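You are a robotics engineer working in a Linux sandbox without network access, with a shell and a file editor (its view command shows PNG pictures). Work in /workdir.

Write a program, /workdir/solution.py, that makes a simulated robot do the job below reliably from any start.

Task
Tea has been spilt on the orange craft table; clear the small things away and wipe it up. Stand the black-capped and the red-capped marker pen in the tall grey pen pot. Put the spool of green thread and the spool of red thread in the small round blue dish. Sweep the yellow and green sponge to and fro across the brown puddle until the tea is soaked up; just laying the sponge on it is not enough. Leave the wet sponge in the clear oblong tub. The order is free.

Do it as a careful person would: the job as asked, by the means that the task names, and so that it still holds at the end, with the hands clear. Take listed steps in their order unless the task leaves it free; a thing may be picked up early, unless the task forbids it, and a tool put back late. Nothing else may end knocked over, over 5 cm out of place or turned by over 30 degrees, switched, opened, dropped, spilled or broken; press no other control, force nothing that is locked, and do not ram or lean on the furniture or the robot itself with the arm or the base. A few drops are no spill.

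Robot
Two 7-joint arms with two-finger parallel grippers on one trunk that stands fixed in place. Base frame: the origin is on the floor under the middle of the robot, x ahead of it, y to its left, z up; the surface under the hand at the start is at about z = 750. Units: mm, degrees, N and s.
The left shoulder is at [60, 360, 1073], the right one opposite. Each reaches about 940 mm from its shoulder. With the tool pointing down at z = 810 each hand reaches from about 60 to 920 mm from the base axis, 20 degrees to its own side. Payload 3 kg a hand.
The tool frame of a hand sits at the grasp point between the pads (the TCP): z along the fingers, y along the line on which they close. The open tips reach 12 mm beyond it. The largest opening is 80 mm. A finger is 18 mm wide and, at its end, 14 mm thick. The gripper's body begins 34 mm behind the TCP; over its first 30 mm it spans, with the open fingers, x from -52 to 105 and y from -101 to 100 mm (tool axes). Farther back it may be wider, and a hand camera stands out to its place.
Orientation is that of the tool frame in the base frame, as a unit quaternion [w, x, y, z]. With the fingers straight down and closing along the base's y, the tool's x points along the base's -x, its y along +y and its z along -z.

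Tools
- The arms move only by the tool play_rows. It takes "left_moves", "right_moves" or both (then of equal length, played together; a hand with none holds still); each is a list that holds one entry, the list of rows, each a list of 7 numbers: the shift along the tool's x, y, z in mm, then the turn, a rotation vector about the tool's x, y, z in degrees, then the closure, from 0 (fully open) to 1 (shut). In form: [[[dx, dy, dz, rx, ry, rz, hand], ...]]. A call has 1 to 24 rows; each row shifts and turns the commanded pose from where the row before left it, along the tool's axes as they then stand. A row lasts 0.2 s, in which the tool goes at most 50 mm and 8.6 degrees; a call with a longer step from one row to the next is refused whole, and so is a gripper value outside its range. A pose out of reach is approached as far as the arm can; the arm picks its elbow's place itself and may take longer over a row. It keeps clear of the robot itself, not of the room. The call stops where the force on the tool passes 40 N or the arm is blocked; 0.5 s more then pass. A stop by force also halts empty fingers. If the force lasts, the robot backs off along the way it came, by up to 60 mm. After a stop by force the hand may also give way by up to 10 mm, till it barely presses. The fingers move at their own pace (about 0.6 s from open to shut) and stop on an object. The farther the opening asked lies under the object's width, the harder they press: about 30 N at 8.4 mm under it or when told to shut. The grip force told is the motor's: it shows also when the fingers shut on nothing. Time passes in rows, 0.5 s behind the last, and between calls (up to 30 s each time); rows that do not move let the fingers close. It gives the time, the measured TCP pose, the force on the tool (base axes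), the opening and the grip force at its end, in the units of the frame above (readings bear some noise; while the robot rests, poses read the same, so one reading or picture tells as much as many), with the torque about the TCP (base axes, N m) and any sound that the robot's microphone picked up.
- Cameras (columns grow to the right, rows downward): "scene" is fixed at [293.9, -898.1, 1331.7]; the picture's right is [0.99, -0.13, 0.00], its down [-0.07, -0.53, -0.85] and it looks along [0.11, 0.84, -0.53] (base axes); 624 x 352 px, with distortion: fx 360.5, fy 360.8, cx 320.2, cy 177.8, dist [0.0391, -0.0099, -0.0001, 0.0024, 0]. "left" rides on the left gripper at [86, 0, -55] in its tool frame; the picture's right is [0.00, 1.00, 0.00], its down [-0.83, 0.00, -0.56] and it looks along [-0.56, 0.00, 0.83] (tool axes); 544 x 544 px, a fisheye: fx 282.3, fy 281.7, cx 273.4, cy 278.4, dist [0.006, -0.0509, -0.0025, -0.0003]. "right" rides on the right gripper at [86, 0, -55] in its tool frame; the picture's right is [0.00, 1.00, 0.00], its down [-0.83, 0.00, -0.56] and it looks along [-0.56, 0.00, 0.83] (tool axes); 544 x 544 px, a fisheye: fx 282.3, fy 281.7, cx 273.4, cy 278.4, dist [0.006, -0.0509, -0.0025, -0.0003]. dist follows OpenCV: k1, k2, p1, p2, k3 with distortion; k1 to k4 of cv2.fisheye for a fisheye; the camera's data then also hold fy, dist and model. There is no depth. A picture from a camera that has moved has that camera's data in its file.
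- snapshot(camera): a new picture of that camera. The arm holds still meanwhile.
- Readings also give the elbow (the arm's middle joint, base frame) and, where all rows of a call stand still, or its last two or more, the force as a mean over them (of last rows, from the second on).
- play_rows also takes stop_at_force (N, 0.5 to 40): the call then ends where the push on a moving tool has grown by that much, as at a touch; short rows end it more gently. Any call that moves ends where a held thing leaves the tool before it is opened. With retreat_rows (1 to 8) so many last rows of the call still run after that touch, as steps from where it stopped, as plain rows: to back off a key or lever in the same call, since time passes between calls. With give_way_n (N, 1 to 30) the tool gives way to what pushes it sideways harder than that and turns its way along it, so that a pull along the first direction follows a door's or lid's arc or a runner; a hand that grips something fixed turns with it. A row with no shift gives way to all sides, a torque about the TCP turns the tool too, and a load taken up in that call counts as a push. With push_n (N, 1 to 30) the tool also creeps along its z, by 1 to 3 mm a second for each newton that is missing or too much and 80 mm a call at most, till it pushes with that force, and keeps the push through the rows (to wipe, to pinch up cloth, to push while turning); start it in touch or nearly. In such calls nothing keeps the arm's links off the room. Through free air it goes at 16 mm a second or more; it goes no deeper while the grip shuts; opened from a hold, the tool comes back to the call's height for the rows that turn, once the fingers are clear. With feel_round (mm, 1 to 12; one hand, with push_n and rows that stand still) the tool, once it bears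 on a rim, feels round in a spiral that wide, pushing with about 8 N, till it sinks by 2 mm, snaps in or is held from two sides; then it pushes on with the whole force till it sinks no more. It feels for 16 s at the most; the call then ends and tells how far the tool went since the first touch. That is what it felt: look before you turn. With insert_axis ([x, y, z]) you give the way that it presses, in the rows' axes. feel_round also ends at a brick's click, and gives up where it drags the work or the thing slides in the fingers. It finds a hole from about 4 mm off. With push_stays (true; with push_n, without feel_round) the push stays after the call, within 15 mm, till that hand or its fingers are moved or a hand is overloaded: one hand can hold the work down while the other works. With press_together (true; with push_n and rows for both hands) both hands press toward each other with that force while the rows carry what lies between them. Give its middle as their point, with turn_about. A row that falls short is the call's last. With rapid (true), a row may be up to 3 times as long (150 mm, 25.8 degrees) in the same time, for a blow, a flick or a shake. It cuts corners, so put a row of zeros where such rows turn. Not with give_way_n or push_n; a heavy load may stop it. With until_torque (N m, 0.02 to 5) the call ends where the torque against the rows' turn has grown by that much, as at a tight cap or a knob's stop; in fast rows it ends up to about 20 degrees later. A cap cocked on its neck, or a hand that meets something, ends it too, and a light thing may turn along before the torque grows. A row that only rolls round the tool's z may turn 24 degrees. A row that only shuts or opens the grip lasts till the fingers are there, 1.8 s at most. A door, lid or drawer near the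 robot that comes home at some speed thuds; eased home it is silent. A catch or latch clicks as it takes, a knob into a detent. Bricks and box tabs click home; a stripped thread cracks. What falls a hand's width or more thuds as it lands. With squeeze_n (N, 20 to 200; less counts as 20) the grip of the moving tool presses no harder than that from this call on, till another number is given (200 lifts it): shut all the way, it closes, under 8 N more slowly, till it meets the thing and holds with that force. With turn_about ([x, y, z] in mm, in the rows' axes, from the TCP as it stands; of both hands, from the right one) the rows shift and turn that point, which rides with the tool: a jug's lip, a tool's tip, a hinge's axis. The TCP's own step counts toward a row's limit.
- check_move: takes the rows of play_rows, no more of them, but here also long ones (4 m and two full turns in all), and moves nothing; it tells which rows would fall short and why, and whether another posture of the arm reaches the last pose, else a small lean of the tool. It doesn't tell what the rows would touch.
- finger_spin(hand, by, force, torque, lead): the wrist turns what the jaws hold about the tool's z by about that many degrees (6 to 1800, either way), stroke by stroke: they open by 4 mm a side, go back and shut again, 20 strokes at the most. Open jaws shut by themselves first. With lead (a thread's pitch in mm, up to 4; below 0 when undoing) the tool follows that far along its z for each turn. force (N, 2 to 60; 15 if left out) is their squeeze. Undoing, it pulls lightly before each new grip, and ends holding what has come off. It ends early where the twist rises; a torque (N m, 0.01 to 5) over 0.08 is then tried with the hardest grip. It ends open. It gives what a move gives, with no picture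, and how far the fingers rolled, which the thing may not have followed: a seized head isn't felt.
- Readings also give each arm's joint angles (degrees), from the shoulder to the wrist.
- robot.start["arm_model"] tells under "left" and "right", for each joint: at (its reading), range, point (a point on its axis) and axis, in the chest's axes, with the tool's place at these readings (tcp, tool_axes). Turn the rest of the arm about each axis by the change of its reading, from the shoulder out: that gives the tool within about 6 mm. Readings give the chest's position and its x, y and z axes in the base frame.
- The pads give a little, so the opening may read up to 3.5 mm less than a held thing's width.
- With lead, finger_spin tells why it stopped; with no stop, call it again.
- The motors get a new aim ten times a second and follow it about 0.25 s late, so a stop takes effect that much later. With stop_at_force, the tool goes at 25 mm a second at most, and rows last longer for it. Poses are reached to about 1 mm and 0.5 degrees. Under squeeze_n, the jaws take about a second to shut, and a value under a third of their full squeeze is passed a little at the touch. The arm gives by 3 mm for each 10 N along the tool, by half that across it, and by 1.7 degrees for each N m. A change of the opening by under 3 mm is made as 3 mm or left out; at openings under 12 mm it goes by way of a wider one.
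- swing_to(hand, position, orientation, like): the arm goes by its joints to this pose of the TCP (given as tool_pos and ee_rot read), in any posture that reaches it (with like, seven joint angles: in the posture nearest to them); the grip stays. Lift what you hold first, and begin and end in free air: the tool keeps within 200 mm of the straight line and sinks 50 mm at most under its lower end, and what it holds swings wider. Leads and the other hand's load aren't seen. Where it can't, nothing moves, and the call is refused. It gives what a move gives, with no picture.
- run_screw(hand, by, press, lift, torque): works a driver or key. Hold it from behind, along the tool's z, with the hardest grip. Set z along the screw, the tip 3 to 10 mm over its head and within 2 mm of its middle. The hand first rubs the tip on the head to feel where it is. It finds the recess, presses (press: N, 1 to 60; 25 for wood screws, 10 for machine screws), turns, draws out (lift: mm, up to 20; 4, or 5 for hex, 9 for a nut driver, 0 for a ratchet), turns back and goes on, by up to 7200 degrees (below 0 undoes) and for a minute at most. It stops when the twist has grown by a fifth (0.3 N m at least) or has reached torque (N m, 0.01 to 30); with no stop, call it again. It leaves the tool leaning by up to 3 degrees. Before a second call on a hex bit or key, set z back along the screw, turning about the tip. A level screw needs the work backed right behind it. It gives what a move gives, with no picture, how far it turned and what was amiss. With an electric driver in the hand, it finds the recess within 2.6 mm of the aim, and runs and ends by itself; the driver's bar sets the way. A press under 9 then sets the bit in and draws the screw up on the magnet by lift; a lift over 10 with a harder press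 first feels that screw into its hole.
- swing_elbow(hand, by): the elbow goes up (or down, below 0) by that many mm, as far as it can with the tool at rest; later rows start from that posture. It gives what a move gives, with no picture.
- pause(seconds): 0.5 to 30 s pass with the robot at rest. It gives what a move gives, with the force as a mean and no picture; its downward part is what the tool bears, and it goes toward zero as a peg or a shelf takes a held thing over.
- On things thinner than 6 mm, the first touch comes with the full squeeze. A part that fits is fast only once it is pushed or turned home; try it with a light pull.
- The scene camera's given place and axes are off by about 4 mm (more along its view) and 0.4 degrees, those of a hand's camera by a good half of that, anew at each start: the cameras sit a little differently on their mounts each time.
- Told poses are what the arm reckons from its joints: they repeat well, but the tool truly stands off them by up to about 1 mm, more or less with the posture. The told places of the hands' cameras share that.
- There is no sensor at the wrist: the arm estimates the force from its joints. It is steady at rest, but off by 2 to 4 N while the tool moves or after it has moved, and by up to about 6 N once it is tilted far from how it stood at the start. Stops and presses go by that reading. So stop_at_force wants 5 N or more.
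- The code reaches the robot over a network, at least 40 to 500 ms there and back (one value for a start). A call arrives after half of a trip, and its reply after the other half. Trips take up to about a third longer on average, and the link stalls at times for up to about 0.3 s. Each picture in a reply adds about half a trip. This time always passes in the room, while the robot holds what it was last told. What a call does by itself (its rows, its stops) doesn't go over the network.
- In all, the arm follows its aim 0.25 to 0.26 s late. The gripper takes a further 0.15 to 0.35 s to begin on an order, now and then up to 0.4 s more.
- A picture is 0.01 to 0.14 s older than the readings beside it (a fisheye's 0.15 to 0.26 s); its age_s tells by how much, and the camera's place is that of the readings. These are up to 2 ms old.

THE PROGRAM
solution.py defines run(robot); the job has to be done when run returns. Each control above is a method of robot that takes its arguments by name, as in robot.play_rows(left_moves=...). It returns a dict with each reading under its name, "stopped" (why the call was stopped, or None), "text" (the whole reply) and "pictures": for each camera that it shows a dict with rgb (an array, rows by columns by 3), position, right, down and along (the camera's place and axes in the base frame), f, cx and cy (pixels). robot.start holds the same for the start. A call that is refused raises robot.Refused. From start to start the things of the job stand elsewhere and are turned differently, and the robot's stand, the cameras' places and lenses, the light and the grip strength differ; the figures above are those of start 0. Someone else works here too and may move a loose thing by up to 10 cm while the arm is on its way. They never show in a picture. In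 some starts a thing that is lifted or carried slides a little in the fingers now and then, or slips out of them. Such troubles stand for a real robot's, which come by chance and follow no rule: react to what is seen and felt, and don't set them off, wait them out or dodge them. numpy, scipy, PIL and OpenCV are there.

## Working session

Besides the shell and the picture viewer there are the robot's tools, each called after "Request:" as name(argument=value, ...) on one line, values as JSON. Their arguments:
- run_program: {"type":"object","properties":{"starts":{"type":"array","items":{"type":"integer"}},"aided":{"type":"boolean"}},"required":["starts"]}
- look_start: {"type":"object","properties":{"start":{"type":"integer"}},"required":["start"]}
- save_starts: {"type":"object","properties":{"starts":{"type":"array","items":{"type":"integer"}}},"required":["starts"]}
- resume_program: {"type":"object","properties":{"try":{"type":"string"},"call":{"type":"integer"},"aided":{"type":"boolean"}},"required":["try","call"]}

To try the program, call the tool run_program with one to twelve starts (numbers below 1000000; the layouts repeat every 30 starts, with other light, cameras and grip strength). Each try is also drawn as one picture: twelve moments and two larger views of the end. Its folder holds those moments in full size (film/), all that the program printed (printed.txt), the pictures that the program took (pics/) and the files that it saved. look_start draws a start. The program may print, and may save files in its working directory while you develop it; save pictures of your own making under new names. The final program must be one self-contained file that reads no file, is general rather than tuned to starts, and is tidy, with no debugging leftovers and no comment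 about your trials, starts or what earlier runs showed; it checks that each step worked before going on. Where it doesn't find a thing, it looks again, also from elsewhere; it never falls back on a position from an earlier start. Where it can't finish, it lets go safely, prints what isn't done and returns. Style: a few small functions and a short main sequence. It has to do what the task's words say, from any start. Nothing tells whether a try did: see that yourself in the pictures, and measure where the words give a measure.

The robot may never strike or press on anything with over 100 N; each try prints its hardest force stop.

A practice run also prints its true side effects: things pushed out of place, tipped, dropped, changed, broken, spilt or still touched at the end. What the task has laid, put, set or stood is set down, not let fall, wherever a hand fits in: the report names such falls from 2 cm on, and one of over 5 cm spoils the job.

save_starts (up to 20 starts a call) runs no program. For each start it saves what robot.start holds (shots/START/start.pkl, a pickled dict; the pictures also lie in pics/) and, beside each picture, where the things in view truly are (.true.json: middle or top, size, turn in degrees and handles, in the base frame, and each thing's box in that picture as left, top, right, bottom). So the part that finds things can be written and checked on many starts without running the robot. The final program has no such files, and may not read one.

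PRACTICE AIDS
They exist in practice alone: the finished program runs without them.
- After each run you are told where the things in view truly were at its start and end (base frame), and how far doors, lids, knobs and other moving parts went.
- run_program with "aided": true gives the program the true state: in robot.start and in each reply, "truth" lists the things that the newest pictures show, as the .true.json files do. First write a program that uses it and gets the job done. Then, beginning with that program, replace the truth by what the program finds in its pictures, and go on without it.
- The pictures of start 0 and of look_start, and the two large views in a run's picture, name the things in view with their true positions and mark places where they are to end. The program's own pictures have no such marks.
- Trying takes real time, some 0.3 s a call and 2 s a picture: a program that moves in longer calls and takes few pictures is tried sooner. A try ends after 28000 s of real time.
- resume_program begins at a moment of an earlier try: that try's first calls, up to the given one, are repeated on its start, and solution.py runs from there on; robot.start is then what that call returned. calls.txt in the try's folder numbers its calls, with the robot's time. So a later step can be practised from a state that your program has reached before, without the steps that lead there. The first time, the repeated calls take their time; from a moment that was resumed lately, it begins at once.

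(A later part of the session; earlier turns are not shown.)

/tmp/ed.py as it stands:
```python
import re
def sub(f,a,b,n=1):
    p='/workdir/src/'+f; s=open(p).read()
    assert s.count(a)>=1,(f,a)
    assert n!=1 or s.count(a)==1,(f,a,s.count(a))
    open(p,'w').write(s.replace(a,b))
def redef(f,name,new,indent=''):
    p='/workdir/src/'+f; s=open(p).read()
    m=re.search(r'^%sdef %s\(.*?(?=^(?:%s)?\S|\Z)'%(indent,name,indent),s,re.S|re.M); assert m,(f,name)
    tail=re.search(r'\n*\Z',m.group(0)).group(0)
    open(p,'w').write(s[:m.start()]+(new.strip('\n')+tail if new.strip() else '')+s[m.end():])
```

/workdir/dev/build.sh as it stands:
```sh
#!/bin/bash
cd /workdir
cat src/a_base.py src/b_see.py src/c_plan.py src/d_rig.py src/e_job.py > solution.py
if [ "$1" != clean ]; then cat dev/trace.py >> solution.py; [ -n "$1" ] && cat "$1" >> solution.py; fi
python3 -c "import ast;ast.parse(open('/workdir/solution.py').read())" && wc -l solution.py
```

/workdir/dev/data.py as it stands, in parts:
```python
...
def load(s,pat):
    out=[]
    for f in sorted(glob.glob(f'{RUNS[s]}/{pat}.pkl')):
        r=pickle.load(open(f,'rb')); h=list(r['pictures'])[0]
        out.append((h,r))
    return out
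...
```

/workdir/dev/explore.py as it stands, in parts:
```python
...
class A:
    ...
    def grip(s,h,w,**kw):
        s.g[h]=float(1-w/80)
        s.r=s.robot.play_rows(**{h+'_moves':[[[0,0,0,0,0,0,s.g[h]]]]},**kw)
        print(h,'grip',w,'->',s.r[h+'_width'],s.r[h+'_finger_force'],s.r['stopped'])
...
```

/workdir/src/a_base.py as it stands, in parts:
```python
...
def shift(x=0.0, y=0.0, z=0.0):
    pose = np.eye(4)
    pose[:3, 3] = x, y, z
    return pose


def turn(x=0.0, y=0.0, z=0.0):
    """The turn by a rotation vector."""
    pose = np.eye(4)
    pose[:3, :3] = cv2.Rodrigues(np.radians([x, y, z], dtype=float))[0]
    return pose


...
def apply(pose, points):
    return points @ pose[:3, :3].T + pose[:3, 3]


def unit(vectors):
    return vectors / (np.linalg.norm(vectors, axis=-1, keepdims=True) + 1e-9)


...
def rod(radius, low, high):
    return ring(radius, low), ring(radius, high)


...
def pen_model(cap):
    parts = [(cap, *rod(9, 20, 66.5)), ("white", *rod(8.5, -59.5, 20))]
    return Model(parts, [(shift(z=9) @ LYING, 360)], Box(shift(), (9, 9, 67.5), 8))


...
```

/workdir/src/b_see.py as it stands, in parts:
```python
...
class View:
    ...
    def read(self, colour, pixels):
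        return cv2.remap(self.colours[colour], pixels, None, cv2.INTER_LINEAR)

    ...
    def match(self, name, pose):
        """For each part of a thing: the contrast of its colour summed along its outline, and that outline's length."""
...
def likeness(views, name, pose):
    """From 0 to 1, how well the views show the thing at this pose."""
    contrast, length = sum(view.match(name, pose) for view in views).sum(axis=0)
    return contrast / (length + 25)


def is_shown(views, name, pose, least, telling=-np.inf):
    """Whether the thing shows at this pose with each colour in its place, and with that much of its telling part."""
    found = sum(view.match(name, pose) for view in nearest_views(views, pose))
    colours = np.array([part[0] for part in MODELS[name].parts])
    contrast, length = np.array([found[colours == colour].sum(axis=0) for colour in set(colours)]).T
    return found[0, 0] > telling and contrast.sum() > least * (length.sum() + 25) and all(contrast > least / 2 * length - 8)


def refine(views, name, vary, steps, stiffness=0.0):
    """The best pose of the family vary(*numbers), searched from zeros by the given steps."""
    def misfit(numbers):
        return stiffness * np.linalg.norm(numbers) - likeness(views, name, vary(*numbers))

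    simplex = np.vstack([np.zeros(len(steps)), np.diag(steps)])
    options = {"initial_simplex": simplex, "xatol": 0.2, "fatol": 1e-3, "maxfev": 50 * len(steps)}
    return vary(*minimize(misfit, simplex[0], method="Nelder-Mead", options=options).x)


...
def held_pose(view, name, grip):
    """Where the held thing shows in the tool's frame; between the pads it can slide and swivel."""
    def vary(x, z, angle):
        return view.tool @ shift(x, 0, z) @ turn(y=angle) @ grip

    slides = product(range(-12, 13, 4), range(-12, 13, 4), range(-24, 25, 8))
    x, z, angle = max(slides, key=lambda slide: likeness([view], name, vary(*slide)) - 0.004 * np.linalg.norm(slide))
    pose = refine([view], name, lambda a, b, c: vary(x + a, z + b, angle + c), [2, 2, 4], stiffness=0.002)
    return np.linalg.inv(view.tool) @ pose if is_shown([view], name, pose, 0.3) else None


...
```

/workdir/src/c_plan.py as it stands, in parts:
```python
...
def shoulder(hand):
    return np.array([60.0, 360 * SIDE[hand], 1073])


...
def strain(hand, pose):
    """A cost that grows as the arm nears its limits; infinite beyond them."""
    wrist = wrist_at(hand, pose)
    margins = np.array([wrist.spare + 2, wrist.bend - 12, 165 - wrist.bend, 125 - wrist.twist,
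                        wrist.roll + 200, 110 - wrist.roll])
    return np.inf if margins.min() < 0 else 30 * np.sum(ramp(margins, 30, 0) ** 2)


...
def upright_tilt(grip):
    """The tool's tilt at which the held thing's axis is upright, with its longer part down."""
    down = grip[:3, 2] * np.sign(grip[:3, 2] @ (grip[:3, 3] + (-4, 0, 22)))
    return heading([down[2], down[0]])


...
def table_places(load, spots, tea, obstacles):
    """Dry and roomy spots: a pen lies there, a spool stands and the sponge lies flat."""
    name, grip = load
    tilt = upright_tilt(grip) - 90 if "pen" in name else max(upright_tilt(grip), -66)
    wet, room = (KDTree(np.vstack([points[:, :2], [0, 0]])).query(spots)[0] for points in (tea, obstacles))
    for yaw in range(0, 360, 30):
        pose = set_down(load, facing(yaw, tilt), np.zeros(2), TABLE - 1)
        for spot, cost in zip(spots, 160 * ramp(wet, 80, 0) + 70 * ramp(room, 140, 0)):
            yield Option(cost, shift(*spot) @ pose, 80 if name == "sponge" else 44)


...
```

```bash
cd /workdir; cp -r src src_v3; python - <<'E'
exec(open('/tmp/ed.py').read())
sub('src/a_base.py','''    parts = [(cap, *rod(9, 20, 66.5)), ("white", *rod(8.5, -59.5, 20))]''','''    parts = [(cap, *rod(9, 20, 66.5)), ("white", *rod(8.5, -59.5, 20)), (cap, *rod(7.5, -67, -59.5))]''')
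sub('src/b_see.py','''def refine(views, name, vary, steps, stiffness=0.0):
    """The best pose of the family vary(*numbers), searched from zeros by the given steps."""
    def misfit(numbers):
        return stiffness * np.linalg.norm(numbers) - likeness(views, name, vary(*numbers))

    simplex = np.vstack([np.zeros(len(steps)), np.diag(steps)])
    options = {"initial_simplex": simplex, "xatol": 0.2, "fatol": 1e-3, "maxfev": 50 * len(steps)}
    return vary(*minimize(misfit, simplex[0], method="Nelder-Mead", options=options).x)
''','''def least(misfit, guess, steps):
    """The numbers with the least misfit, searched from the guess by the given steps."""
    simplex = guess + np.vstack([np.zeros(len(steps)), np.diag(steps)])
    options = {"initial_simplex": simplex, "xatol": 0.2, "fatol": 1e-3, "maxfev": 50 * len(steps)}
    return minimize(misfit, simplex[0], method="Nelder-Mead", options=options).x


def refine(views, name, vary, steps):
    """The best pose of the family vary(*numbers), searched from zeros."""
    return vary(*least(lambda numbers: -likeness(views, name, vary(*numbers)), np.zeros(len(steps)), steps))
'''.replace('def least(','def best_fit(').replace('vary(*least(','vary(*best_fit('))
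sub('src/b_see.py','''    def vary(x, z, angle):
        return view.tool @ shift(x, 0, z) @ turn(y=angle) @ grip

    slides = product(range(-12, 13, 4), range(-12, 13, 4), range(-24, 25, 8))
    x, z, angle = max(slides, key=lambda slide: likeness([view], name, vary(*slide)) - 0.004 * np.linalg.norm(slide))
    pose = refine([view], name, lambda a, b, c: vary(x + a, z + b, angle + c), [2, 2, 4], stiffness=0.002)
    return np.linalg.inv(view.tool) @ pose if is_shown([view], name, pose, 0.3) else None
''','''    def slid(along, across, swivel, aside=0.0):
        axis = unit(grip[:3, 2] * (1, 0, 1))
        return shift(*along * axis + across * np.cross((0, 1, 0), axis) + (0, aside, 0)) @ turn(y=swivel) @ grip

    def misfit(numbers):
        contrast, length = view.match(name, view.tool @ slid(*numbers)).T
        return np.linalg.norm(np.multiply(numbers, (0.003, 0.008, 0.003, 0.01))) - np.mean(contrast / (length + 25))

    guess = min(product(range(-12, 13, 3), [0], range(-24, 25, 3), (-0.8, 0, 0.8)), key=misfit)
    numbers = best_fit(misfit, guess, [1.5, 1.5, 2, 0.5])
    return slid(*numbers[:3]) if is_shown([view], name, view.tool @ slid(*numbers), 0.3) else None
''')
E
dev/build.sh; cut -c1-230 runs/019_start157/trace.txt | sed -n '25,100p'
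```

```text
1306 solution.py
  PICK ['left', 'black pen']  (call 13, cpu 22)
    option c84 (378,354,767) lean(26,14) yaw-62 op46
    #15 t47 l move n8 -> (378,355,867) lean(27,14) yaw-62 err1.1 ok F[ 2 -2 -2] w80.1/0.1 q5-7 [-30  50 -27] model b50 r-26 sp413
    glance ['left', 'black pen']
      #16 look 7 left 
      find black pen: (373.1,363.7,759.0) z[-0.48,0.88,0.00] L0.84 err [ 0.1 -0.3  0. ]
    option c71 (378,355,767) lean(26,14) yaw-61 op46
    #18 t53 l move{'stop_at_force': 10} n2 -> (379,355,767) lean(26,14) yaw-61 err0.7 ok F[ 0  0 -2] w45.8/0.0 q5-7 [-43  37 -13] model b36 r-13 sp391
    glance ['left', 'black pen']
      #19 look 8 left 
      find black pen: (373.7,363.5,759.0) z[-0.47,0.88,0.00] L0.72 err [ 0.7 -0.5  0. ]
    #20 fingers 0 -> w15.7 f27.3
    #21 t56 l move{'step': 20} n1 -> (378,355,796) lean(26,14) yaw-61 err0.3 ok F[ 0  0 -3] w15.7/27.0 q5-7 [-39  40 -17] model b40 r-17 sp402
SET_ASIDE ['left']  (call 21, cpu 23)
  held black pen: [ 4.9  0.  11.5] tilt60.0 -> [ 1.7  0.  13.8] tilt60.3 L0.72
  #22 look 9 left pot L0.54
  option c7 (334,323,769) lean(26,15) yaw-60 op44
  #24 t59 l move n3 -> (334,323,815) lean(26,15) yaw-60 err0.4 ok F[ 0  0 -1] w15.7/27.6 q5-7 [-32  42 -16] model b42 r-16 sp439
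  LET_DOWN ['left']  (call 24, cpu 25)
    #25 t62 l move{'stop_at_force': 10} n2 -> (334,323,776) lean(26,15) yaw-60 err0.5 ok F[1 0 0] w15.7/27.1 q5-7 [-39  37  -9] model b36 r-10 sp426
    #26 t63 l move{'step': 1.5, 'stop_at_force': 6} n1 -> (334,322,769) lean(26,15) yaw-60 err0.4 ok F[ 1  0 -1] w15.7/26.7 q5-7 [-40  36  -8] model b35 r-9 sp424
    #27 fingers 44 -> w43.8 f0.2
    #28 t66 l move{'step': 25} n2 -> (334,323,815) lean(26,15) yaw-60 err0.3 ok F[-1 -2 -2] w43.8/0.1 q5-7 [-31  42 -16] model b42 r-16 sp439
PUT_AWAY ['black pen']  (call 28, cpu 25)
  PICK ['left', 'black pen']  (call 28, cpu 25)
    check: left hand would fall short: row 6, 7, 8, 9, 10, 11, 12, 13, 14 (row 6: joint 4 at its end (1 is at the shoulder); short by 3.0 mm and 6.0 degrees; another posture of the arm reaches the last pose)
    check: left hand would fall short: row 6, 7, 8, 9, 10, 11, 12, 13, 14 (row 6: joint 4 at its end (1 is at the shoulder); short by 3.0 mm and 6.0 degrees; another posture of the arm reaches the last pose)
    check: left hand would fall short: row 7, 8, 9, 10, 11, 12, 13, 14 (row 7: joint 4 at its end (1 is at the shoulder); short by 6.0 mm and 12.0 degrees; another posture of the arm reaches the last pose)
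    check: left hand would fall short: row 6, 7, 8, 9, 10, 11, 12, 13 (row 6: joint 4 at its end (1 is at the shoulder); short by 10.0 mm and 21.0 degrees; another posture of the arm reaches the last pose)
    check: left hand would fall short: row 7, 8, 9, 10, 11, 12, 13, 14 (row 7: joint 4 at its end (1 is at the shoulder); short by 8.0 mm and 19.0 degrees; another posture of the arm reaches the last pose)
    check: left hand would fall short: row 7, 8, 9, 10, 11, 12, 13, 14 (row 7: joint 4 at its end (1 is at the shoulder); short by 6.0 mm and 12.0 degrees; another posture of the arm reaches the last pose)
    check: left hand would fall short: row 5, 6, 7, 8, 9, 10, 11, 12, 13 (row 5: joint 4 at its end (1 is at the shoulder); short by 5.0 mm and 7.0 degrees; another posture of the arm reaches the last pose)
    check: left hand would fall short: row 6, 7, 8, 9, 10, 11, 12, 13 (row 6: joint 4 at its end (1 is at the shoulder); short by 10.0 mm and 21.0 degrees; another posture of the arm reaches the last pose)
    check: left hand would fall short: row 7, 8, 9, 10, 11, 12, 13, 14 (row 7: joint 4 at its end (1 is at the shoulder); short by 8.0 mm and 19.0 degrees; another posture of the arm reaches the last pose)
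    check: left hand would fall short: row 6, 7, 8, 9, 10, 11, 12, 13 (row 6: joint 4 at its end (1 is at the shoulder); short by 4.0 mm and 7.0 degrees; another posture of the arm reaches the last pose)
    check: left hand would fall short: row 8, 9, 10, 11, 12, 13, 14 (row 8: joint 4 at its end (1 is at the shoulder); short by 9.0 mm and 18.0 degrees; another posture of the arm reaches the last pose)
    check: left hand would fall short: row 5, 6, 7, 8, 9, 10, 11, 12, 13 (row 5: joint 4 at its end (1 is at the shoulder); short by 4.0 mm and 6.0 degrees; another posture of the arm reaches the last pose)
    check: left hand would fall short: row 7, 8, 9, 10, 11, 12, 13, 14 (row 7: joint 4 at its end (1 is at the shoulder); short by 4.0 mm and 6.0 degrees; another posture of the arm reaches the last pose)
    check: left hand would fall short: row 8, 9, 10, 11, 12, 13, 14 (row 8: joint 4 at its end (1 is at the shoulder); short by 9.0 mm and 18.0 degrees; another posture of the arm reaches the last pose)
    option c72 (335,321,767) lean(26,15) yaw-60 op46
    #44 t71 l move n4 -> (334,320,866) lean(26,15) yaw-60 err1.1 ok F[ 1 -1 -2] w79.8/0.1 q5-7 [-24  51 -22] model b51 r-21 sp443
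    glance ['left', 'black pen']
      #45 look 10 left 
      find black pen: (328.8,330.9,758.0) z[-0.50,0.87,-0.00] L0.85 err [-0.2 -0.1 -1. ]
    check: left hand would fall short: row 6, 7, 8, 9, 10, 11, 12, 13 (row 6: joint 4 at its end (1 is at the shoulder); short by 7.0 mm and 20.0 degrees; another posture of the arm reaches the last pose)
    check: left hand would fall short: row 6, 7, 8, 9, 10, 11, 12, 13 (row 6: joint 4 at its end (1 is at the shoulder); short by 7.0 mm and 20.0 degrees; another posture of the arm reaches the last pose)
    check: left hand would fall short: row 6, 7, 8, 9, 10, 11, 12, 13 (row 6: joint 4 at its end (1 is at the shoulder); short by 3.0 mm and 6.0 degrees; another posture of the arm reaches the last pose)
    check: left hand would fall short: row 5, 6, 7, 8, 9, 10, 11, 12, 13 (row 5: joint 4 at its end (1 is at the shoulder); short by 2.0 mm and 5.0 degrees; another posture of the arm reaches the last pose)
    check: left hand would fall short: row 7, 8, 9, 10, 11, 12, 13, 14 (row 7: joint 4 at its end (1 is at the shoulder); short by 7.0 mm and 18.0 degrees; another posture of the arm reaches the last pose)
    check: left hand would fall short: row 6, 7, 8, 9, 10, 11, 12, 13 (row 6: joint 4 at its end (1 is at the shoulder); short by 3.0 mm and 6.0 degrees; another posture of the arm reaches the last pose)
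    check: left hand would fall short: row 5, 6, 7, 8, 9, 10, 11, 12, 13 (row 5: joint 4 at its end (1 is at the shoulder); short by 4.0 mm and 12.0 degrees; another posture of the arm reaches the last pose)
    check: left hand would fall short: row 5, 6, 7, 8, 9, 10, 11, 12, 13 (row 5: joint 4 at its end (1 is at the shoulder); short by 2.0 mm and 5.0 degrees; another posture of the arm reaches the last pose)
    check: left hand would fall short: row 7, 8, 9, 10, 11, 12, 13, 14 (row 7: joint 4 at its end (1 is at the shoulder); short by 7.0 mm and 18.0 degrees; another posture of the arm reaches the last pose)
    check: left hand would fall short: row 6, 7, 8, 9, 10, 11, 12, 13 (row 6: joint 4 at its end (1 is at the shoulder); short by 4.0 mm and 13.0 degrees; another posture of the arm reaches the last pose)
    check: left hand would fall short: row 8, 9, 10, 11, 12, 13, 14 (row 8: joint 4 at its end (1 is at the shoulder); short by 6.0 mm and 17.0 degrees; another posture of the arm reaches the last pose)
    check: left hand would fall short: row 5, 6, 7, 8, 9, 10, 11, 12, 13 (row 5: joint 4 at its end (1 is at the shoulder); short by 4.0 mm and 7.0 degrees; another posture of the arm reaches the last pose)
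    check: left hand would fall short: row 7, 8, 9, 10, 11, 12, 13 (row 7: joint 4 at its end (1 is at the shoulder); short by 4.0 mm and 6.0 degrees; another posture of the arm reaches the last pose)
    check: left hand would fall short: row 8, 9, 10, 11, 12, 13, 14 (row 8: joint 4 at its end (1 is at the shoulder); short by 6.0 mm and 17.0 degrees; another posture of the arm reaches the last pose)
    option c72 (334,322,767) lean(26,15) yaw-60 op46
    #61 t78 l move{'stop_at_force': 10} n2 -> (334,323,766) lean(26,15) yaw-60 err0.7 ok F[ 1  1 -2] w45.8/0.0 q5-7 [-41  36  -7] model b35 r-8 sp422
    glance ['left', 'black pen']
      #62 look 11 left 
      find black pen: (329.6,330.2,759.0) z[-0.49,0.87,0.00] L0.73 err [ 0.6 -0.8  0. ]
    #63 fingers 0 -> w16.1 f27.1
    #64 t82 l move{'step': 20} n1 -> (334,322,797) lean(26,15) yaw-60 err0.6 ok F[ 0  0 -2] w16.1/26.8 q5-7 [-35  40 -13] model b39 r-14 sp433
SET_ASIDE ['left']  (call 64, cpu 27)
  held black pen: [ 4.4 -0.  12.4] tilt60.0 -> [ 1.4 -0.  13.8] tilt60.6 L0.68
  #65 look 12 left pot L0.54
  option c2 (334,323,769) lean(25,15) yaw-60 op44
  #67 t84 l move n3 -> (333,323,814) lean(26,15) yaw-60 err0.8 ok F[ 0 -1 -2] w16.1/26.8 q5-7 [-32  42 -15] model b42 r-15 sp440
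  LET_DOWN ['left']  (call 67, cpu 28)
    #68 t87 l move{'stop_at_force': 10} n2 -> (334,323,776) lean(25,15) yaw-60 err0.2 ok F[ 1  0 -2] w16.1/26.9 q5-7 [-39  37 -10] model b36 r-11 sp427
    #69 t89 l move{'step': 1.5, 'stop_at_force': 6} n1 -> (335,324,769) lean(25,15) yaw-60 err1.1 ok F[ 0 -1 -2] w16.1/27.1 q5-7 [-40  36  -8] model b35 r-9 sp424
    #70 fingers 44 -> w44.1 f0.1
    #71 t92 l move{'step': 25} n2 -> (333,322,814) lean(26,15) yaw-60 err0.5 ok F[ 0  1 -1] w44.1/0.0 q5-7 [-32  42 -15] model b42 r-15 sp440
PUT_AWAY ['black pen']  (call 71, cpu 28)Traceback (most recent call last):
  File "<stdin>", line 2, in <module>
  File "<string>", line 3, in sub
FileNotFoundError: [Errno 2] No such file or directory: '/workdir/src/src/a_base.py'
```

```bash
cd /workdir; cut -c1-230 runs/019_start157/trace.txt | sed -n '600,705p'; cat dev/ev4.py; cat dev/p1.py
```

```text
  find red pen: (401.7,527.3,818.5) z[0.34,-0.29,0.90] L0.55 err [ 2.7 -0.7  0.5]
  find green spool: (437.2,-481.4,779.2) z[0.00,0.00,1.00] L0.77 err [2.2 0.6 0.2]
  find red spool: (472.3,-485.8,779.2) z[0.00,0.00,1.00] L0.70 err [1.3 0.2 0.2]
  find sponge: NONE
PUT_AWAY ['black pen']  (call 456, cpu 96)
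  PICK ['left', 'black pen']  (call 456, cpu 96)
    check: left hand would fall short: row 6, 7, 8, 9, 10 (row 6: joint 4 at its end (1 is at the shoulder); short by 3.0 mm and 1.0 degrees; another posture of the arm reaches the last pose)
    check: left hand would fall short: row 6, 7, 8, 9, 10 (row 6: joint 4 at its end (1 is at the shoulder); short by 3.0 mm and 1.0 degrees; another posture of the arm reaches the last pose)
    check: left hand would fall short: row 7, 8, 9, 10 (row 7: joint 4 at its end (1 is at the shoulder); short by 50.0 mm and 20.0 degrees; another posture of the arm reaches the last pose)
    check: left hand would fall short: row 6, 7, 8, 9, 10 (row 6: joint 4 at its end (1 is at the shoulder); short by 15.0 mm and 6.0 degrees; another posture of the arm reaches the last pose)
    check: left hand would fall short: row 8, 9, 10, 11 (row 8: joint 4 at its end (1 is at the shoulder); short by 30.0 mm and 12.0 degrees; another posture of the arm reaches the last pose)
    check: left hand would fall short: row 7, 8, 9, 10 (row 7: joint 4 at its end (1 is at the shoulder); short by 50.0 mm and 20.0 degrees; another posture of the arm reaches the last pose)
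    check: left hand would fall short: row 6, 7, 8, 9, 10 (row 6: joint 4 at its end (1 is at the shoulder); short by 14.0 mm and 6.0 degrees; another posture of the arm reaches the last pose)
    check: left hand would fall short: row 6, 7, 8, 9, 10 (row 6: joint 4 at its end (1 is at the shoulder); short by 15.0 mm and 6.0 degrees; another posture of the arm reaches the last pose)
    check: left hand would fall short: row 8, 9, 10, 11 (row 8: joint 4 at its end (1 is at the shoulder); short by 30.0 mm and 12.0 degrees; another posture of the arm reaches the last pose)
    check: left hand would fall short: row 8, 9, 10 (row 8: joint 4 at its end (1 is at the shoulder); short by 23.0 mm and 9.0 degrees; another posture of the arm reaches the last pose)
    check: left hand would fall short: row 8, 9, 10, 11 (row 8: joint 4 at its end (1 is at the shoulder); short by 28.0 mm and 11.0 degrees; another posture of the arm reaches the last pose)
    check: left hand would fall short: row 6, 7, 8, 9, 10 (row 6: joint 4 at its end (1 is at the shoulder); short by 25.0 mm and 10.0 degrees; another posture of the arm reaches the last pose)
    check: left hand would fall short: row 8, 9, 10, 11 (row 8: joint 4 at its end (1 is at the shoulder); short by 28.0 mm and 11.0 degrees; another posture of the arm reaches the last pose)
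    check: left hand would fall short: row 8, 9, 10 (row 8: joint 4 at its end (1 is at the shoulder); short by 11.0 mm and 4.0 degrees; another posture of the arm reaches the last pose)
    check: left hand would fall short: row 6, 7, 8, 9, 10 (row 6: joint 4 at its end (1 is at the shoulder); short by 22.0 mm and 9.0 degrees; another posture of the arm reaches the last pose)
    check: left hand would fall short: row 6, 7, 8, 9, 10 (row 6: joint 4 at its end (1 is at the shoulder); short by 25.0 mm and 10.0 degrees; another posture of the arm reaches the last pose)
    check: left hand would fall short: row 8, 9, 10 (row 8: joint 4 at its end (1 is at the shoulder); short by 8.0 mm and 3.0 degrees; another posture of the arm reaches the last pose)
    check: left hand would fall short: row 8, 9, 10 (row 8: joint 4 at its end (1 is at the shoulder); short by 11.0 mm and 4.0 degrees; another posture of the arm reaches the last pose)
    check: left hand would fall short: row 6, 7, 8, 9, 10 (row 6: joint 4 at its end (1 is at the shoulder); short by 13.0 mm and 5.0 degrees; another posture of the arm reaches the last pose)
    option c80 (308,373,772) lean(-47,-19) yaw123 op46
    #477 t529 l move n9 -> (309,373,871) lean(-47,-19) yaw124 err1.4 ok F[ 0 -1  0] w79.4/0.0 q5-7 [ 90 103  27] model b56 r35 sp514
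    glance ['left', 'black pen']
      #478 look 62 left 
      find black pen: (330.7,330.5,759.0) z[-0.49,0.87,0.00] L0.83 err [ 2.7 -1.5  0. ]
    check: left hand would fall short: row 2, 3, 4, 5, 6 (row 2: joint 4 at its end (1 is at the shoulder); short by 3.0 mm and 7.0 degrees; another posture of the arm reaches the last pose)
    check: left hand would fall short: row 2, 3, 4, 5, 6 (row 2: joint 4 at its end (1 is at the shoulder); short by 3.0 mm and 7.0 degrees; another posture of the arm reaches the last pose)
    check: left hand would fall short: row 2, 3, 4, 5, 6, 7 (row 2: joint 4 at its end (1 is at the shoulder); short by 2.0 mm and 8.0 degrees; another posture of the arm reaches the last pose)
    check: left hand would fall short: row 2, 3, 4, 5, 6 (row 2: joint 4 at its end (1 is at the shoulder); short by 3.0 mm and 8.0 degrees; another posture of the arm reaches the last pose)
    check: left hand would fall short: row 2, 3, 4, 5, 6 (row 2: joint 4 at its end (1 is at the shoulder); short by 2.0 mm and 6.0 degrees; another posture of the arm reaches the last pose)
    check: left hand would fall short: row 1, 2 (row 1: joint 4 at its end (1 is at the shoulder); short by 4.0 mm and 4.0 degrees; another posture of the arm reaches the last pose)
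    check: left hand would fall short: row 2, 3, 4, 5, 6, 7 (row 2: joint 4 at its end (1 is at the shoulder); short by 2.0 mm and 8.0 degrees; another posture of the arm reaches the last pose)
    check: left hand would fall short: row 2, 3, 4, 5 (row 2: joint 4 at its end (1 is at the shoulder); short by 5.0 mm and 14.0 degrees; another posture of the arm reaches the last pose)
    check: left hand would fall short: row 2, 3, 4, 5, 6 (row 2: joint 4 at its end (1 is at the shoulder); short by 3.0 mm and 8.0 degrees; another posture of the arm reaches the last pose)
    check: left hand would fall short: row 2, 3, 4, 5, 6 (row 2: joint 4 at its end (1 is at the shoulder); short by 2.0 mm and 6.0 degrees; another posture of the arm reaches the last pose)
    check: left hand would fall short: row 2, 3, 4, 5, 6, 7 (row 2: joint 4 at its end (1 is at the shoulder); short by 2.0 mm and 8.0 degrees; another posture of the arm reaches the last pose)
    check: left hand would fall short: row 2, 3, 4, 5, 6 (row 2: joint 4 at its end (1 is at the shoulder); short by 4.0 mm and 10.0 degrees; another posture of the arm reaches the last pose)
    check: left hand would fall short: row 2, 3, 4 (row 2: joint 4 at its end (1 is at the shoulder); short by 2.0 mm and 10.0 degrees; another posture of the arm reaches the last pose)
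    check: left hand would fall short: row 2, 3, 4, 5, 6, 7 (row 2: joint 4 at its end (1 is at the shoulder); short by 2.0 mm and 8.0 degrees; another posture of the arm reaches the last pose)
    option c63 (309,372,772) lean(-47,-19) yaw124 op46
    #494 t537 l move{'stop_at_force': 10} n2 -> (310,373,772) lean(-47,-19) yaw123 err0.9 ok F[1 0 0] w45.5/0.1 q5-7 [104  98  14] model b51 r10 sp457
    glance ['left', 'black pen']
      #495 look 63 left 
      find black pen: (329.8,330.1,759.0) z[-0.50,0.86,0.00] L0.71 err [ 1.8 -1.9  0. ]
    #496 fingers 0 -> w18.5 f26.7
    #497 t540 l move{'step': 20} n1 -> (310,372,801) lean(-47,-19) yaw124 err0.5 ok F[ 1 -2  0] w18.5/26.5 q5-7 [100  97  17] model b51 r17 sp477
  option c63 (402,561,868) lean(-30,-17) yaw-60 op32
  #500 t550 l move n12 -> (402,561,1018) lean(-21,-13) yaw-60 err1.1 ok F[ 0 -1 -2] w18.5/26.8 q5-7 [  59   85 -140] model b59 r-117 sp365
  glance ['left', 'pot']
    held black pen: [20.4  0.  44.2] tilt40.0 -> [ 1.9  0.  54.8] tilt14.3 L0.53
    #501 look 64 left pot L0.65
    find pot: (390.1,536.1,799.0) z[0.00,0.00,1.00] L0.68 err [1.1 0.1 0. ]
  option c36 (406,563,874) lean(-10,6) yaw-120 op32
  #503 t554 l move n6 -> (405,563,1024) lean(-10,6) yaw-120 err0.3 ok F[ 0 -1 -1] w18.5/27.4 q5-7 [  38   78 -183] model b65 r-155 sp330
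  glance ['left', 'pot']
    held black pen: [ 1.9  0.  54.8] tilt14.3 -> [ 2.8 -0.  55. ] tilt15.5 L0.48
    #504 look 65 left pot L0.73
    find pot: (390.1,536.6,799.0) z[0.00,0.00,1.00] L0.75 err [1.1 0.6 0. ]
  option c23 (406,564,874) lean(-11,6) yaw-120 op32
  LET_DOWN ['left', 'pot']  (call 505, cpu 102)
    #506 t562 l move{'stop_at_force': 10} n2 -> (406,563,881) lean(-11,6) yaw-120 err1.2 ok F[ 0  0 -1] w18.5/27.5 q5-7 [  46   56 -186] model b42 r-160 sp364
    STOPPED stopped in row 4 (left hand): the force on the tool changed by as much as was asked; the commanded pose now lies on the row's line, as far along as the tool got
    #507 t564 l move{'step': 1.5, 'stop_at_force': 6} n1 -> (406,563,879) lean(-11,6) yaw-120 err5.3 SHORT of (406,564,874) lean(-11,6) yaw-120 F[-1  0 -1] w18.5/27.2 q5-7 [  46   55 -186] model b42 r-160 sp363
    held black pen: [ 2.8 -0.  55. ] tilt15.5 -> [11.  -0.  50.7] tilt29.6 L0.47
    #508 look 66 left pot L0.08
    !! let_down Setback('the pot is no longer under the black pen')
  !! put_away Setback('the pot is no longer under the black pen')
RECOVER []  (call 508, cpu 103)
  #509 t566 l move{'step': 20} n1 -> (406,563,949) lean(-11,6) yaw-120 err0.4 ok F[ 0  0 -2] w18.5/26.7 q5-7 [  41   66 -184] model b54 r-158 sp351
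  SET_ASIDE ['left']  (call 509, cpu 103)
    held black pen: [11.  -0.  50.7] tilt29.6 -> [10.7 -0.  51. ] tilt29.6 L0.47
    #510 look 67 left pot L0.16
    !! best_option OutOfReach('the left hand has no way there')
    !! set_aside OutOfReach('the left hand has no way there')
  !! recover OutOfReach('the left hand has no way there')
RECOVER []  (call 510, cpu 112)
  SET_ASIDE ['left']  (call 510, cpu 112)
    held black pen: [10.7 -0.  51. ] tilt29.6 -> [10.7 -0.  51. ] tilt29.6 L0.47
    #511 look 68 left pot L0.15
    !! best_option OutOfReach('the left hand has no way there')
    !! set_aside OutOfReach('the left hand has no way there')
  !! recover OutOfReach('the left hand has no way there')
RECOVER []  (call 511, cpu 121)
  SET_ASIDE ['left']  (call 511, cpu 121)
    held black pen: [10.7 -0.  51. ] tilt29.6 -> [10.5  0.  51.2] tilt29.4 L0.47
    #512 look 69 left pot L0.15
    !! best_option OutOfReach('the left hand has no way there')
    !! set_aside OutOfReach('the left hand has no way there')
  !! recover OutOfReach('the left hand has no way there')
RECOVER []  (call 512, cpu 129)
  SET_ASIDE ['left']  (call 512, cpu 129)
    held black pen: [10.5  0.  51.2] tilt29.4 -> [10.9  0.  51. ] tilt29.8 L0.46
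    #513 look 70 left pot L0.15
    !! best_option OutOfReach('the left hand has no way there')
    !! set_aside OutOfReach('the left hand has no way there')
  !! recover OutOfReach('the left hand has no way there')
RECOVER []  (call 513, cpu 138)
  SET_ASIDE ['left']  (call 513, cpu 138)
    held black pen: [10.9  0.  51. ] tilt29.8 -> [17.7  0.  45.9] tilt37.2 L0.51
    #514 look 71 left pot L0.17
    option c42 (337,370,772) lean(0,53) yaw-0 op44
import sys; sys.path.insert(0,'dev')
from ev2 import *
for s in range(int(sys.argv[1]),int(sys.argv[2])):
    t0=time.time()
    views=[mk(s,h,r) for h,r in load(s,'survey*')]; T=truth(s); out=[]
    for name in MODELS:
        ps=resting_poses(views,name,*WHOLE_TABLE)
        good=[];bad=[]
        for p in ps:
            e=err(name,p,T); nv=nearest_views(views,p); L=likeness(nv,name,p)
            (good if np.hypot(*e[:2])<6 and abs(e[2])<10 and ('spool' not in name or abs(p[2,2])>0.7) and (name!='sponge' or p[2,2]>0) else bad).append((L,is_shown(nv,name,p,0.5,10),e,p))
        g=max(good,key=lambda x:x[0],default=None); b=max([x for x in bad if x[1] and np.hypot(*x[2][:2])>25],key=lambda x:x[0],default=None)
        best=max([x for x in good+bad if x[1]],key=lambda x:x[0],default=None)
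        out.append('%s:%s%s%s'%(name[:5],'MISS' if g is None else '%.2f(%.0f,%.0f)'%(g[0],*g[2][:2]),'' if b is None else '/F%.2f@%d,%d'%(b[0],*b[3][:2,3]),'' if g is not None and best is g else ' WRONG'))
    pd=find_puddle(views[::3])
    print(s,' '.join(out),len(pd),'%.0fs'%(time.time()-t0),flush=True)
import sys; sys.path.insert(0,'dev')
from t21 import *
def first(hand,options,load,obs,sequel=lambda o:0):
    for o in ranked(hand,list(options),load,obs,sequel): return o
def desc(hand,o):
    if o is None: return 'NONE'
    w=wrist_at(hand,o.pose); s=lean_and_yaw(o.pose)
    return 'c%.0f(%.0f,%.0f sp%.0f b%.0f tw%.0f r%.0f lean%.0f op%d)'%(o.cost,*o.pose[:2,3],w.spare,w.bend,w.twist,w.roll,np.hypot(*s[3:5]),o.opening)
def aside(W,hand,load,here,takers):
    obstacles=W.obstacles(); name,grip=load
    def next_grasp(option):
        grasp = next(GRASPS[kind(name)](option.pose @ grip))
        return sum(min(3 * (strain(taker, grasp.pose) + crowding(taker, grasp, None, obstacles)), 200) for taker in takers)
    spots = W.spots[np.linalg.norm(W.spots - shoulder(hand)[:2], axis=1) < 800]
    options = [option._replace(cost=option.cost + 0.1 * gap(here, option.pose)) for option in table_places(load, spots, W.puddle, obstacles)]
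    return first(hand,options,load,obstacles,next_grasp)
for s in range(int(sys.argv[1]),int(sys.argv[2])):
    d=world(s); W=Workplace(None); W.things=dict(d['things']); W.clutter=d['clutter']; W.spots=d['spots']; W.puddle=d['tea']
    for name in HOME:
      if name=='sponge':
        t0=time.time(); P=W.things.pop(name); o=next(sponge_grasps(P,0)); load=(name,np.linalg.inv(o.pose)@P)
        p=aside(W,'right',load,shift(*W.puddle.mean(0),800),SIDE); W.things[name]=p.pose@load[1]
        g=[first(h,sponge_grasps(W.things[name],0),None,W.obstacles(but=name)) for h in SIDE]
        print(s,'sponge aside',desc('right',p),'wet %.0f'%KDTree(W.puddle).query(p.pose[:2,3])[0],['%.0f'%x.cost if x else None for x in g],'%.1fs'%(time.time()-t0))
      for go in range(3):
        t0=time.time()
        home=HOME[name]; hand=hand_for(W.things[home])
        o=first(hand,GRASPS[name.split()[-1]](W.things[name]),None,W.obstacles(but=name))
        line='%d %-11s %s %s pick %s'%(s,name,hand,W.things[name][:2,3].round(),desc(hand,o)); again=False
        if o:
            load=(name,np.linalg.inv(o.pose)@W.things.pop(name))
            if can_stand(*load):
                p=first(hand,PLACES[home][0](load,W.things[home]),load,W.obstacles())
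                line+=' place %s'%desc(hand,p)
            else:
                p=aside(W,hand,load,o.pose,[hand]); again=True
                line+=' ASIDE %s'%desc(hand,p)
            if p: W.things[name]=p.pose@load[1]
        if (go and (again or o.cost>20)) or not o or not p or (o.cost>60 and not again) or p.cost>90 or time.time()-t0>5: print(line,'%.1fs'%(time.time()-t0),flush=True)
        if not again: break
```

```bash
cd /workdir; cat /tmp/ed.py; python - <<'E'
exec(open('/tmp/ed.py').read())
sub('a_base.py','''    parts = [(cap, *rod(9, 20, 66.5)), ("white", *rod(8.5, -59.5, 20))]''','''    parts = [(cap, *rod(9, 20, 66.5)), ("white", *rod(8.5, -59.5, 20)), (cap, *rod(7.5, -67, -59.5))]''')
sub('b_see.py','''def refine(views, name, vary, steps, stiffness=0.0):
    """The best pose of the family vary(*numbers), searched from zeros by the given steps."""
    def misfit(numbers):
        return stiffness * np.linalg.norm(numbers) - likeness(views, name, vary(*numbers))

    simplex = np.vstack([np.zeros(len(steps)), np.diag(steps)])
    options = {"initial_simplex": simplex, "xatol": 0.2, "fatol": 1e-3, "maxfev": 50 * len(steps)}
    return vary(*minimize(misfit, simplex[0], method="Nelder-Mead", options=options).x)
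''','''def best_fit(misfit, guess, steps):
    """The numbers with the least misfit, searched from the guess by the given steps."""
    simplex = guess + np.vstack([np.zeros(len(steps)), np.diag(steps)])
    options = {"initial_simplex": simplex, "xatol": 0.2, "fatol": 1e-3, "maxfev": 50 * len(steps)}
    return minimize(misfit, simplex[0], method="Nelder-Mead", options=options).x


def refine(views, name, vary, steps):
    """The best pose of the family vary(*numbers), searched from zeros."""
    return vary(*best_fit(lambda numbers: -likeness(views, name, vary(*numbers)), np.zeros(len(steps)), steps))
''')
sub('b_see.py','''    def vary(x, z, angle):
        return view.tool @ shift(x, 0, z) @ turn(y=angle) @ grip

    slides = product(range(-12, 13, 4), range(-12, 13, 4), range(-24, 25, 8))
    x, z, angle = max(slides, key=lambda slide: likeness([view], name, vary(*slide)) - 0.004 * np.linalg.norm(slide))
    pose = refine([view], name, lambda a, b, c: vary(x + a, z + b, angle + c), [2, 2, 4], stiffness=0.002)
    return np.linalg.inv(view.tool) @ pose if is_shown([view], name, pose, 0.3) else None
''','''    axis = unit(grip[:3, 2] * (1, 0, 1))

    def slid(along, across, swivel, aside=0.0):
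        return shift(*along * axis + across * np.cross((0, 1, 0), axis) + (0, aside, 0)) @ turn(y=swivel) @ grip

    def misfit(numbers):
        contrast, length = view.match(name, view.tool @ slid(*numbers)).T
        return np.linalg.norm(np.multiply(numbers, (0.003, 0.008, 0.003, 0.01))) - np.mean(contrast / (length + 25))

    guess = min(product(range(-12, 13, 3), [0], range(-24, 25, 3), (-0.8, 0, 0.8)), key=misfit)
    numbers = best_fit(misfit, guess, [1.5, 1.5, 2, 0.5])
    return slid(*numbers[:3]) if is_shown([view], name, view.tool @ slid(*numbers), 0.3) else None
''')
E
dev/build.sh; python - <<'E'
import pickle,glob,numpy as np
from scipy.spatial.transform import Rotation as R
d=pickle.load(open(glob.glob('/workdir/shots/*/start.pkl')[0],'rb'))
m=d['arm_model']['left']
print(m)
E
```

```text
import re
def sub(f,a,b,n=1):
    p='/workdir/src/'+f; s=open(p).read()
    assert s.count(a)>=1,(f,a)
    assert n!=1 or s.count(a)==1,(f,a,s.count(a))
    open(p,'w').write(s.replace(a,b))
def redef(f,name,new,indent=''):
    p='/workdir/src/'+f; s=open(p).read()
    m=re.search(r'^%sdef %s\(.*?(?=^(?:%s)?\S|\Z)'%(indent,name,indent),s,re.S|re.M); assert m,(f,name)
    tail=re.search(r'\n*\Z',m.group(0)).group(0)
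    open(p,'w').write(s[:m.start()]+(new.strip('\n')+tail if new.strip() else '')+s[m.end():])
1313 solution.py
{'at': [8.67, -12.79, 7.13, 121.31, 1.63, 71.38, 15.07], 'range': [[-164.0, 164.0], [-99.0, 99.0], [-164.0, 164.0], [6.0, 174.0], [-164.0, 164.0], [-33.0, 179.0], [-209.0, 119.0]], 'point': [[60.0, 360.0, 0.0], [60.0, 360.0, 0.0], [-9.1, 370.5, 308.2], [68.2, 348.4, 326.3], [444.4, 244.4, 281.9], [444.4, 244.4, 281.9], [529.4, 221.5, 174.9]], 'axis': [[0.0, 0.0, -1.0], [0.1508, 0.9886, 0.0], [0.2188, -0.0334, -0.9752], [0.2693, 0.9627, 0.0275], [-0.915, 0.2469, 0.3191], [0.2607, 0.9654, 0.0006], [-0.0004, -0.0005, 1.0]], 'slides': [False, False, False, False, False, False, False], 'tcp': [529.4, 221.6, 74.9], 'tool_axes': [[-1.0, 0.0007, -0.0004], [0.0007, 1.0, 0.0005], [0.0004, 0.0005, -1.0]]}
```

```bash
cd /workdir; export OMP_NUM_THREADS=1 OPENBLAS_NUM_THREADS=1; python - <<'E'
import pickle,glob,numpy as np
from scipy.spatial.transform import Rotation as R
d=pickle.load(open(glob.glob('/workdir/shots/*/start.pkl')[0],'rb'))
m=d['arm_model']['left']
P=np.array(m['point']); A=np.array(m['axis'])
for q in (6,20,25,27,30,120,150,160,165,170,172,174):
    w=P[3]+R.from_rotvec(A[3]*np.radians(q-m['at'][3])).apply(P[4]-P[3]); w2=P[3]+R.from_rotvec(-A[3]*np.radians(q-m['at'][3])).apply(P[4]-P[3])
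    print(q,np.linalg.norm(w-P[0]).round(),np.linalg.norm(w2-P[0]).round())
E
grep -h -o "joint [0-9] at its end\|out of reach\|too near[a-z ]*\|the robot itself" runs/01[5-9]*/trace.txt runs/01[5-9]*/printed.txt | sort | uniq -c; grep -c "check:" runs/019*/trace.txt; grep -h "check:" runs/019*/trace.txt | grep -v "joint 4" | cut -c1-200 | head -20
```

```text
6 708.0 196.0
20 718.0 119.0
25 719.0 95.0
27 719.0 86.0
30 719.0 76.0
120 496.0 485.0
150 347.0 605.0
160 292.0 636.0
165 264.0 650.0
170 235.0 663.0
172 224.0 668.0
174 213.0 672.0
    229 joint 4 at its end
runs/019_start156/trace.txt:0
runs/019_start157/trace.txt:231
runs/019_start158/trace.txt:0
runs/019_start159/trace.txt:0
runs/019_start160/trace.txt:0
runs/019_start161/trace.txt:0
runs/019_start166/trace.txt:0
runs/019_start168/trace.txt:0
runs/019_start169/trace.txt:0
  check: left hand would fall short: row 2, 3 (row 2: the arm would meet the robot's body; short by 0.0 mm and 3.0 degrees; another posture of the arm reaches the last pose)
  check: left hand would fall short: row 3 (row 3: the arm would meet the robot's body; short by 149.0 mm and 0.0 degrees; another posture of the arm reaches the last pose)
```

```bash
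cd /workdir; export OMP_NUM_THREADS=1 OPENBLAS_NUM_THREADS=1; python - <<'E'
exec(open('/tmp/ed.py').read())
sub('c_plan.py','''    margins = np.array([wrist.spare + 2, wrist.bend - 12, 165 - wrist.bend, 125 - wrist.twist,
                        wrist.roll + 200, 110 - wrist.roll])''','''    margins = np.array([wrist.spare + 2, np.linalg.norm((wrist.centre - shoulder(hand))[:2]) - 210, wrist.bend - 12,
                        165 - wrist.bend, 125 - wrist.twist, wrist.roll + 200, 110 - wrist.roll])''')
sub('c_plan.py','''    tilt = upright_tilt(grip) - 90 if "pen" in name else max(upright_tilt(grip), -66)
''','''    tilt = np.clip(upright_tilt(grip) % 180 - 90, -51, 24) if "pen" in name else max(upright_tilt(grip), -66)
''')
E
dev/build.sh; timeout 570 python dev/p1.py 40 70
```

```text
1313 solution.py
40 sponge aside c31(690,-150 sp135 b37 tw0 r78 lean0 op80) wet 96 ['85', '1'] 0.4s
41 sponge aside c41(610,-150 sp210 b28 tw0 r-159 lean0 op80) wet 79 ['0', '7'] 0.5s
42 sponge aside c52(650,-190 sp185 b30 tw0 r76 lean0 op80) wet 74 ['81', '4'] 0.6s
43 sponge aside c39(570,-70 sp212 b27 tw0 r-150 lean0 op80) wet 83 ['1', '7'] 0.4s
44 sponge aside c29(650,-110 sp158 b34 tw0 r-157 lean0 op80) wet 81 ['0', '2'] 0.4s
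45 sponge aside c52(650,-190 sp185 b30 tw0 r76 lean0 op80) wet 73 ['81', '4'] 1.5s
46 sponge aside c52(650,-190 sp185 b30 tw0 r76 lean0 op80) wet 74 ['81', '4'] 0.8s
47 sponge aside c71(650,-150 sp173 b32 tw0 r80 lean0 op80) wet 98 ['5', '7'] 1.5s
48 sponge aside c50(690,-150 sp135 b37 tw0 r78 lean0 op80) wet 86 ['85', '1'] 0.8s
49 sponge aside c40(650,-190 sp185 b30 tw0 r76 lean0 op80) wet 94 ['81', '4'] 0.8s
50 sponge aside c44(650,-190 sp185 b30 tw0 r76 lean0 op80) wet 106 ['81', '4'] 0.9s
51 sponge aside c55(610,-190 sp223 b26 tw0 r77 lean0 op80) wet 80 ['1', '8'] 1.7s
52 sponge aside c30(690,-150 sp135 b37 tw0 r78 lean0 op80) wet 90 ['85', '1'] 0.8s
53 sponge aside c46(610,170 sp37 b53 tw0 r-16 lean0 op80) wet 98 ['8', '0'] 1.1s
54 sponge aside c87(530,250 sp31 b55 tw0 r-8 lean0 op80) wet 80 ['22', '0'] 2.0s
55 sponge aside c25(690,-110 sp122 b38 tw0 r52 lean0 op80) wet 81 ['6', '0'] 0.3s
56 sponge aside c37(610,-110 sp195 b29 tw0 r-156 lean0 op80) wet 91 ['0', '5'] 0.3s
57 sponge aside c37(690,-110 sp122 b38 tw0 r52 lean0 op80) wet 78 ['6', '0'] 0.3s
58 sponge aside c41(650,-190 sp185 b30 tw0 r76 lean0 op80) wet 91 ['81', '4'] 0.6s
59 sponge aside c58(610,-150 sp210 b28 tw0 r-159 lean0 op80) wet 69 ['0', '7'] 0.8s
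60 sponge aside c87(530,250 sp31 b55 tw0 r-8 lean0 op80) wet 84 ['22', '0'] 1.9s
61 sponge aside c41(690,-150 sp135 b37 tw0 r78 lean0 op80) wet 84 ['85', '1'] 0.7s
62 sponge aside c32(690,-150 sp135 b37 tw0 r78 lean0 op80) wet 79 ['85', '1'] 0.7s
63 sponge aside c39(690,-150 sp135 b37 tw0 r78 lean0 op80) wet 90 ['85', '1'] 0.4s
64 sponge aside c50(570,-110 sp230 b25 tw0 r-154 lean0 op80) wet 93 ['0', '9'] 0.8s
65 sponge aside c49(610,-150 sp210 b28 tw0 r-159 lean0 op80) wet 76 ['0', '7'] 0.7s
66 sponge aside c67(530,-70 sp246 b24 tw0 r-148 lean0 op80) wet 105 ['3', '11'] 1.0s
67 sponge aside c73(530,210 sp62 b48 tw0 r-130 lean0 op80) wet 180 ['20', '0'] 2.6s
68 sponge aside c40(610,-150 sp210 b28 tw0 r-159 lean0 op80) wet 84 ['0', '7'] 0.4s
69 sponge aside c63(610,210 sp9 b62 tw0 r-14 lean0 op80) wet 90 ['9', '12'] 0.8s
```

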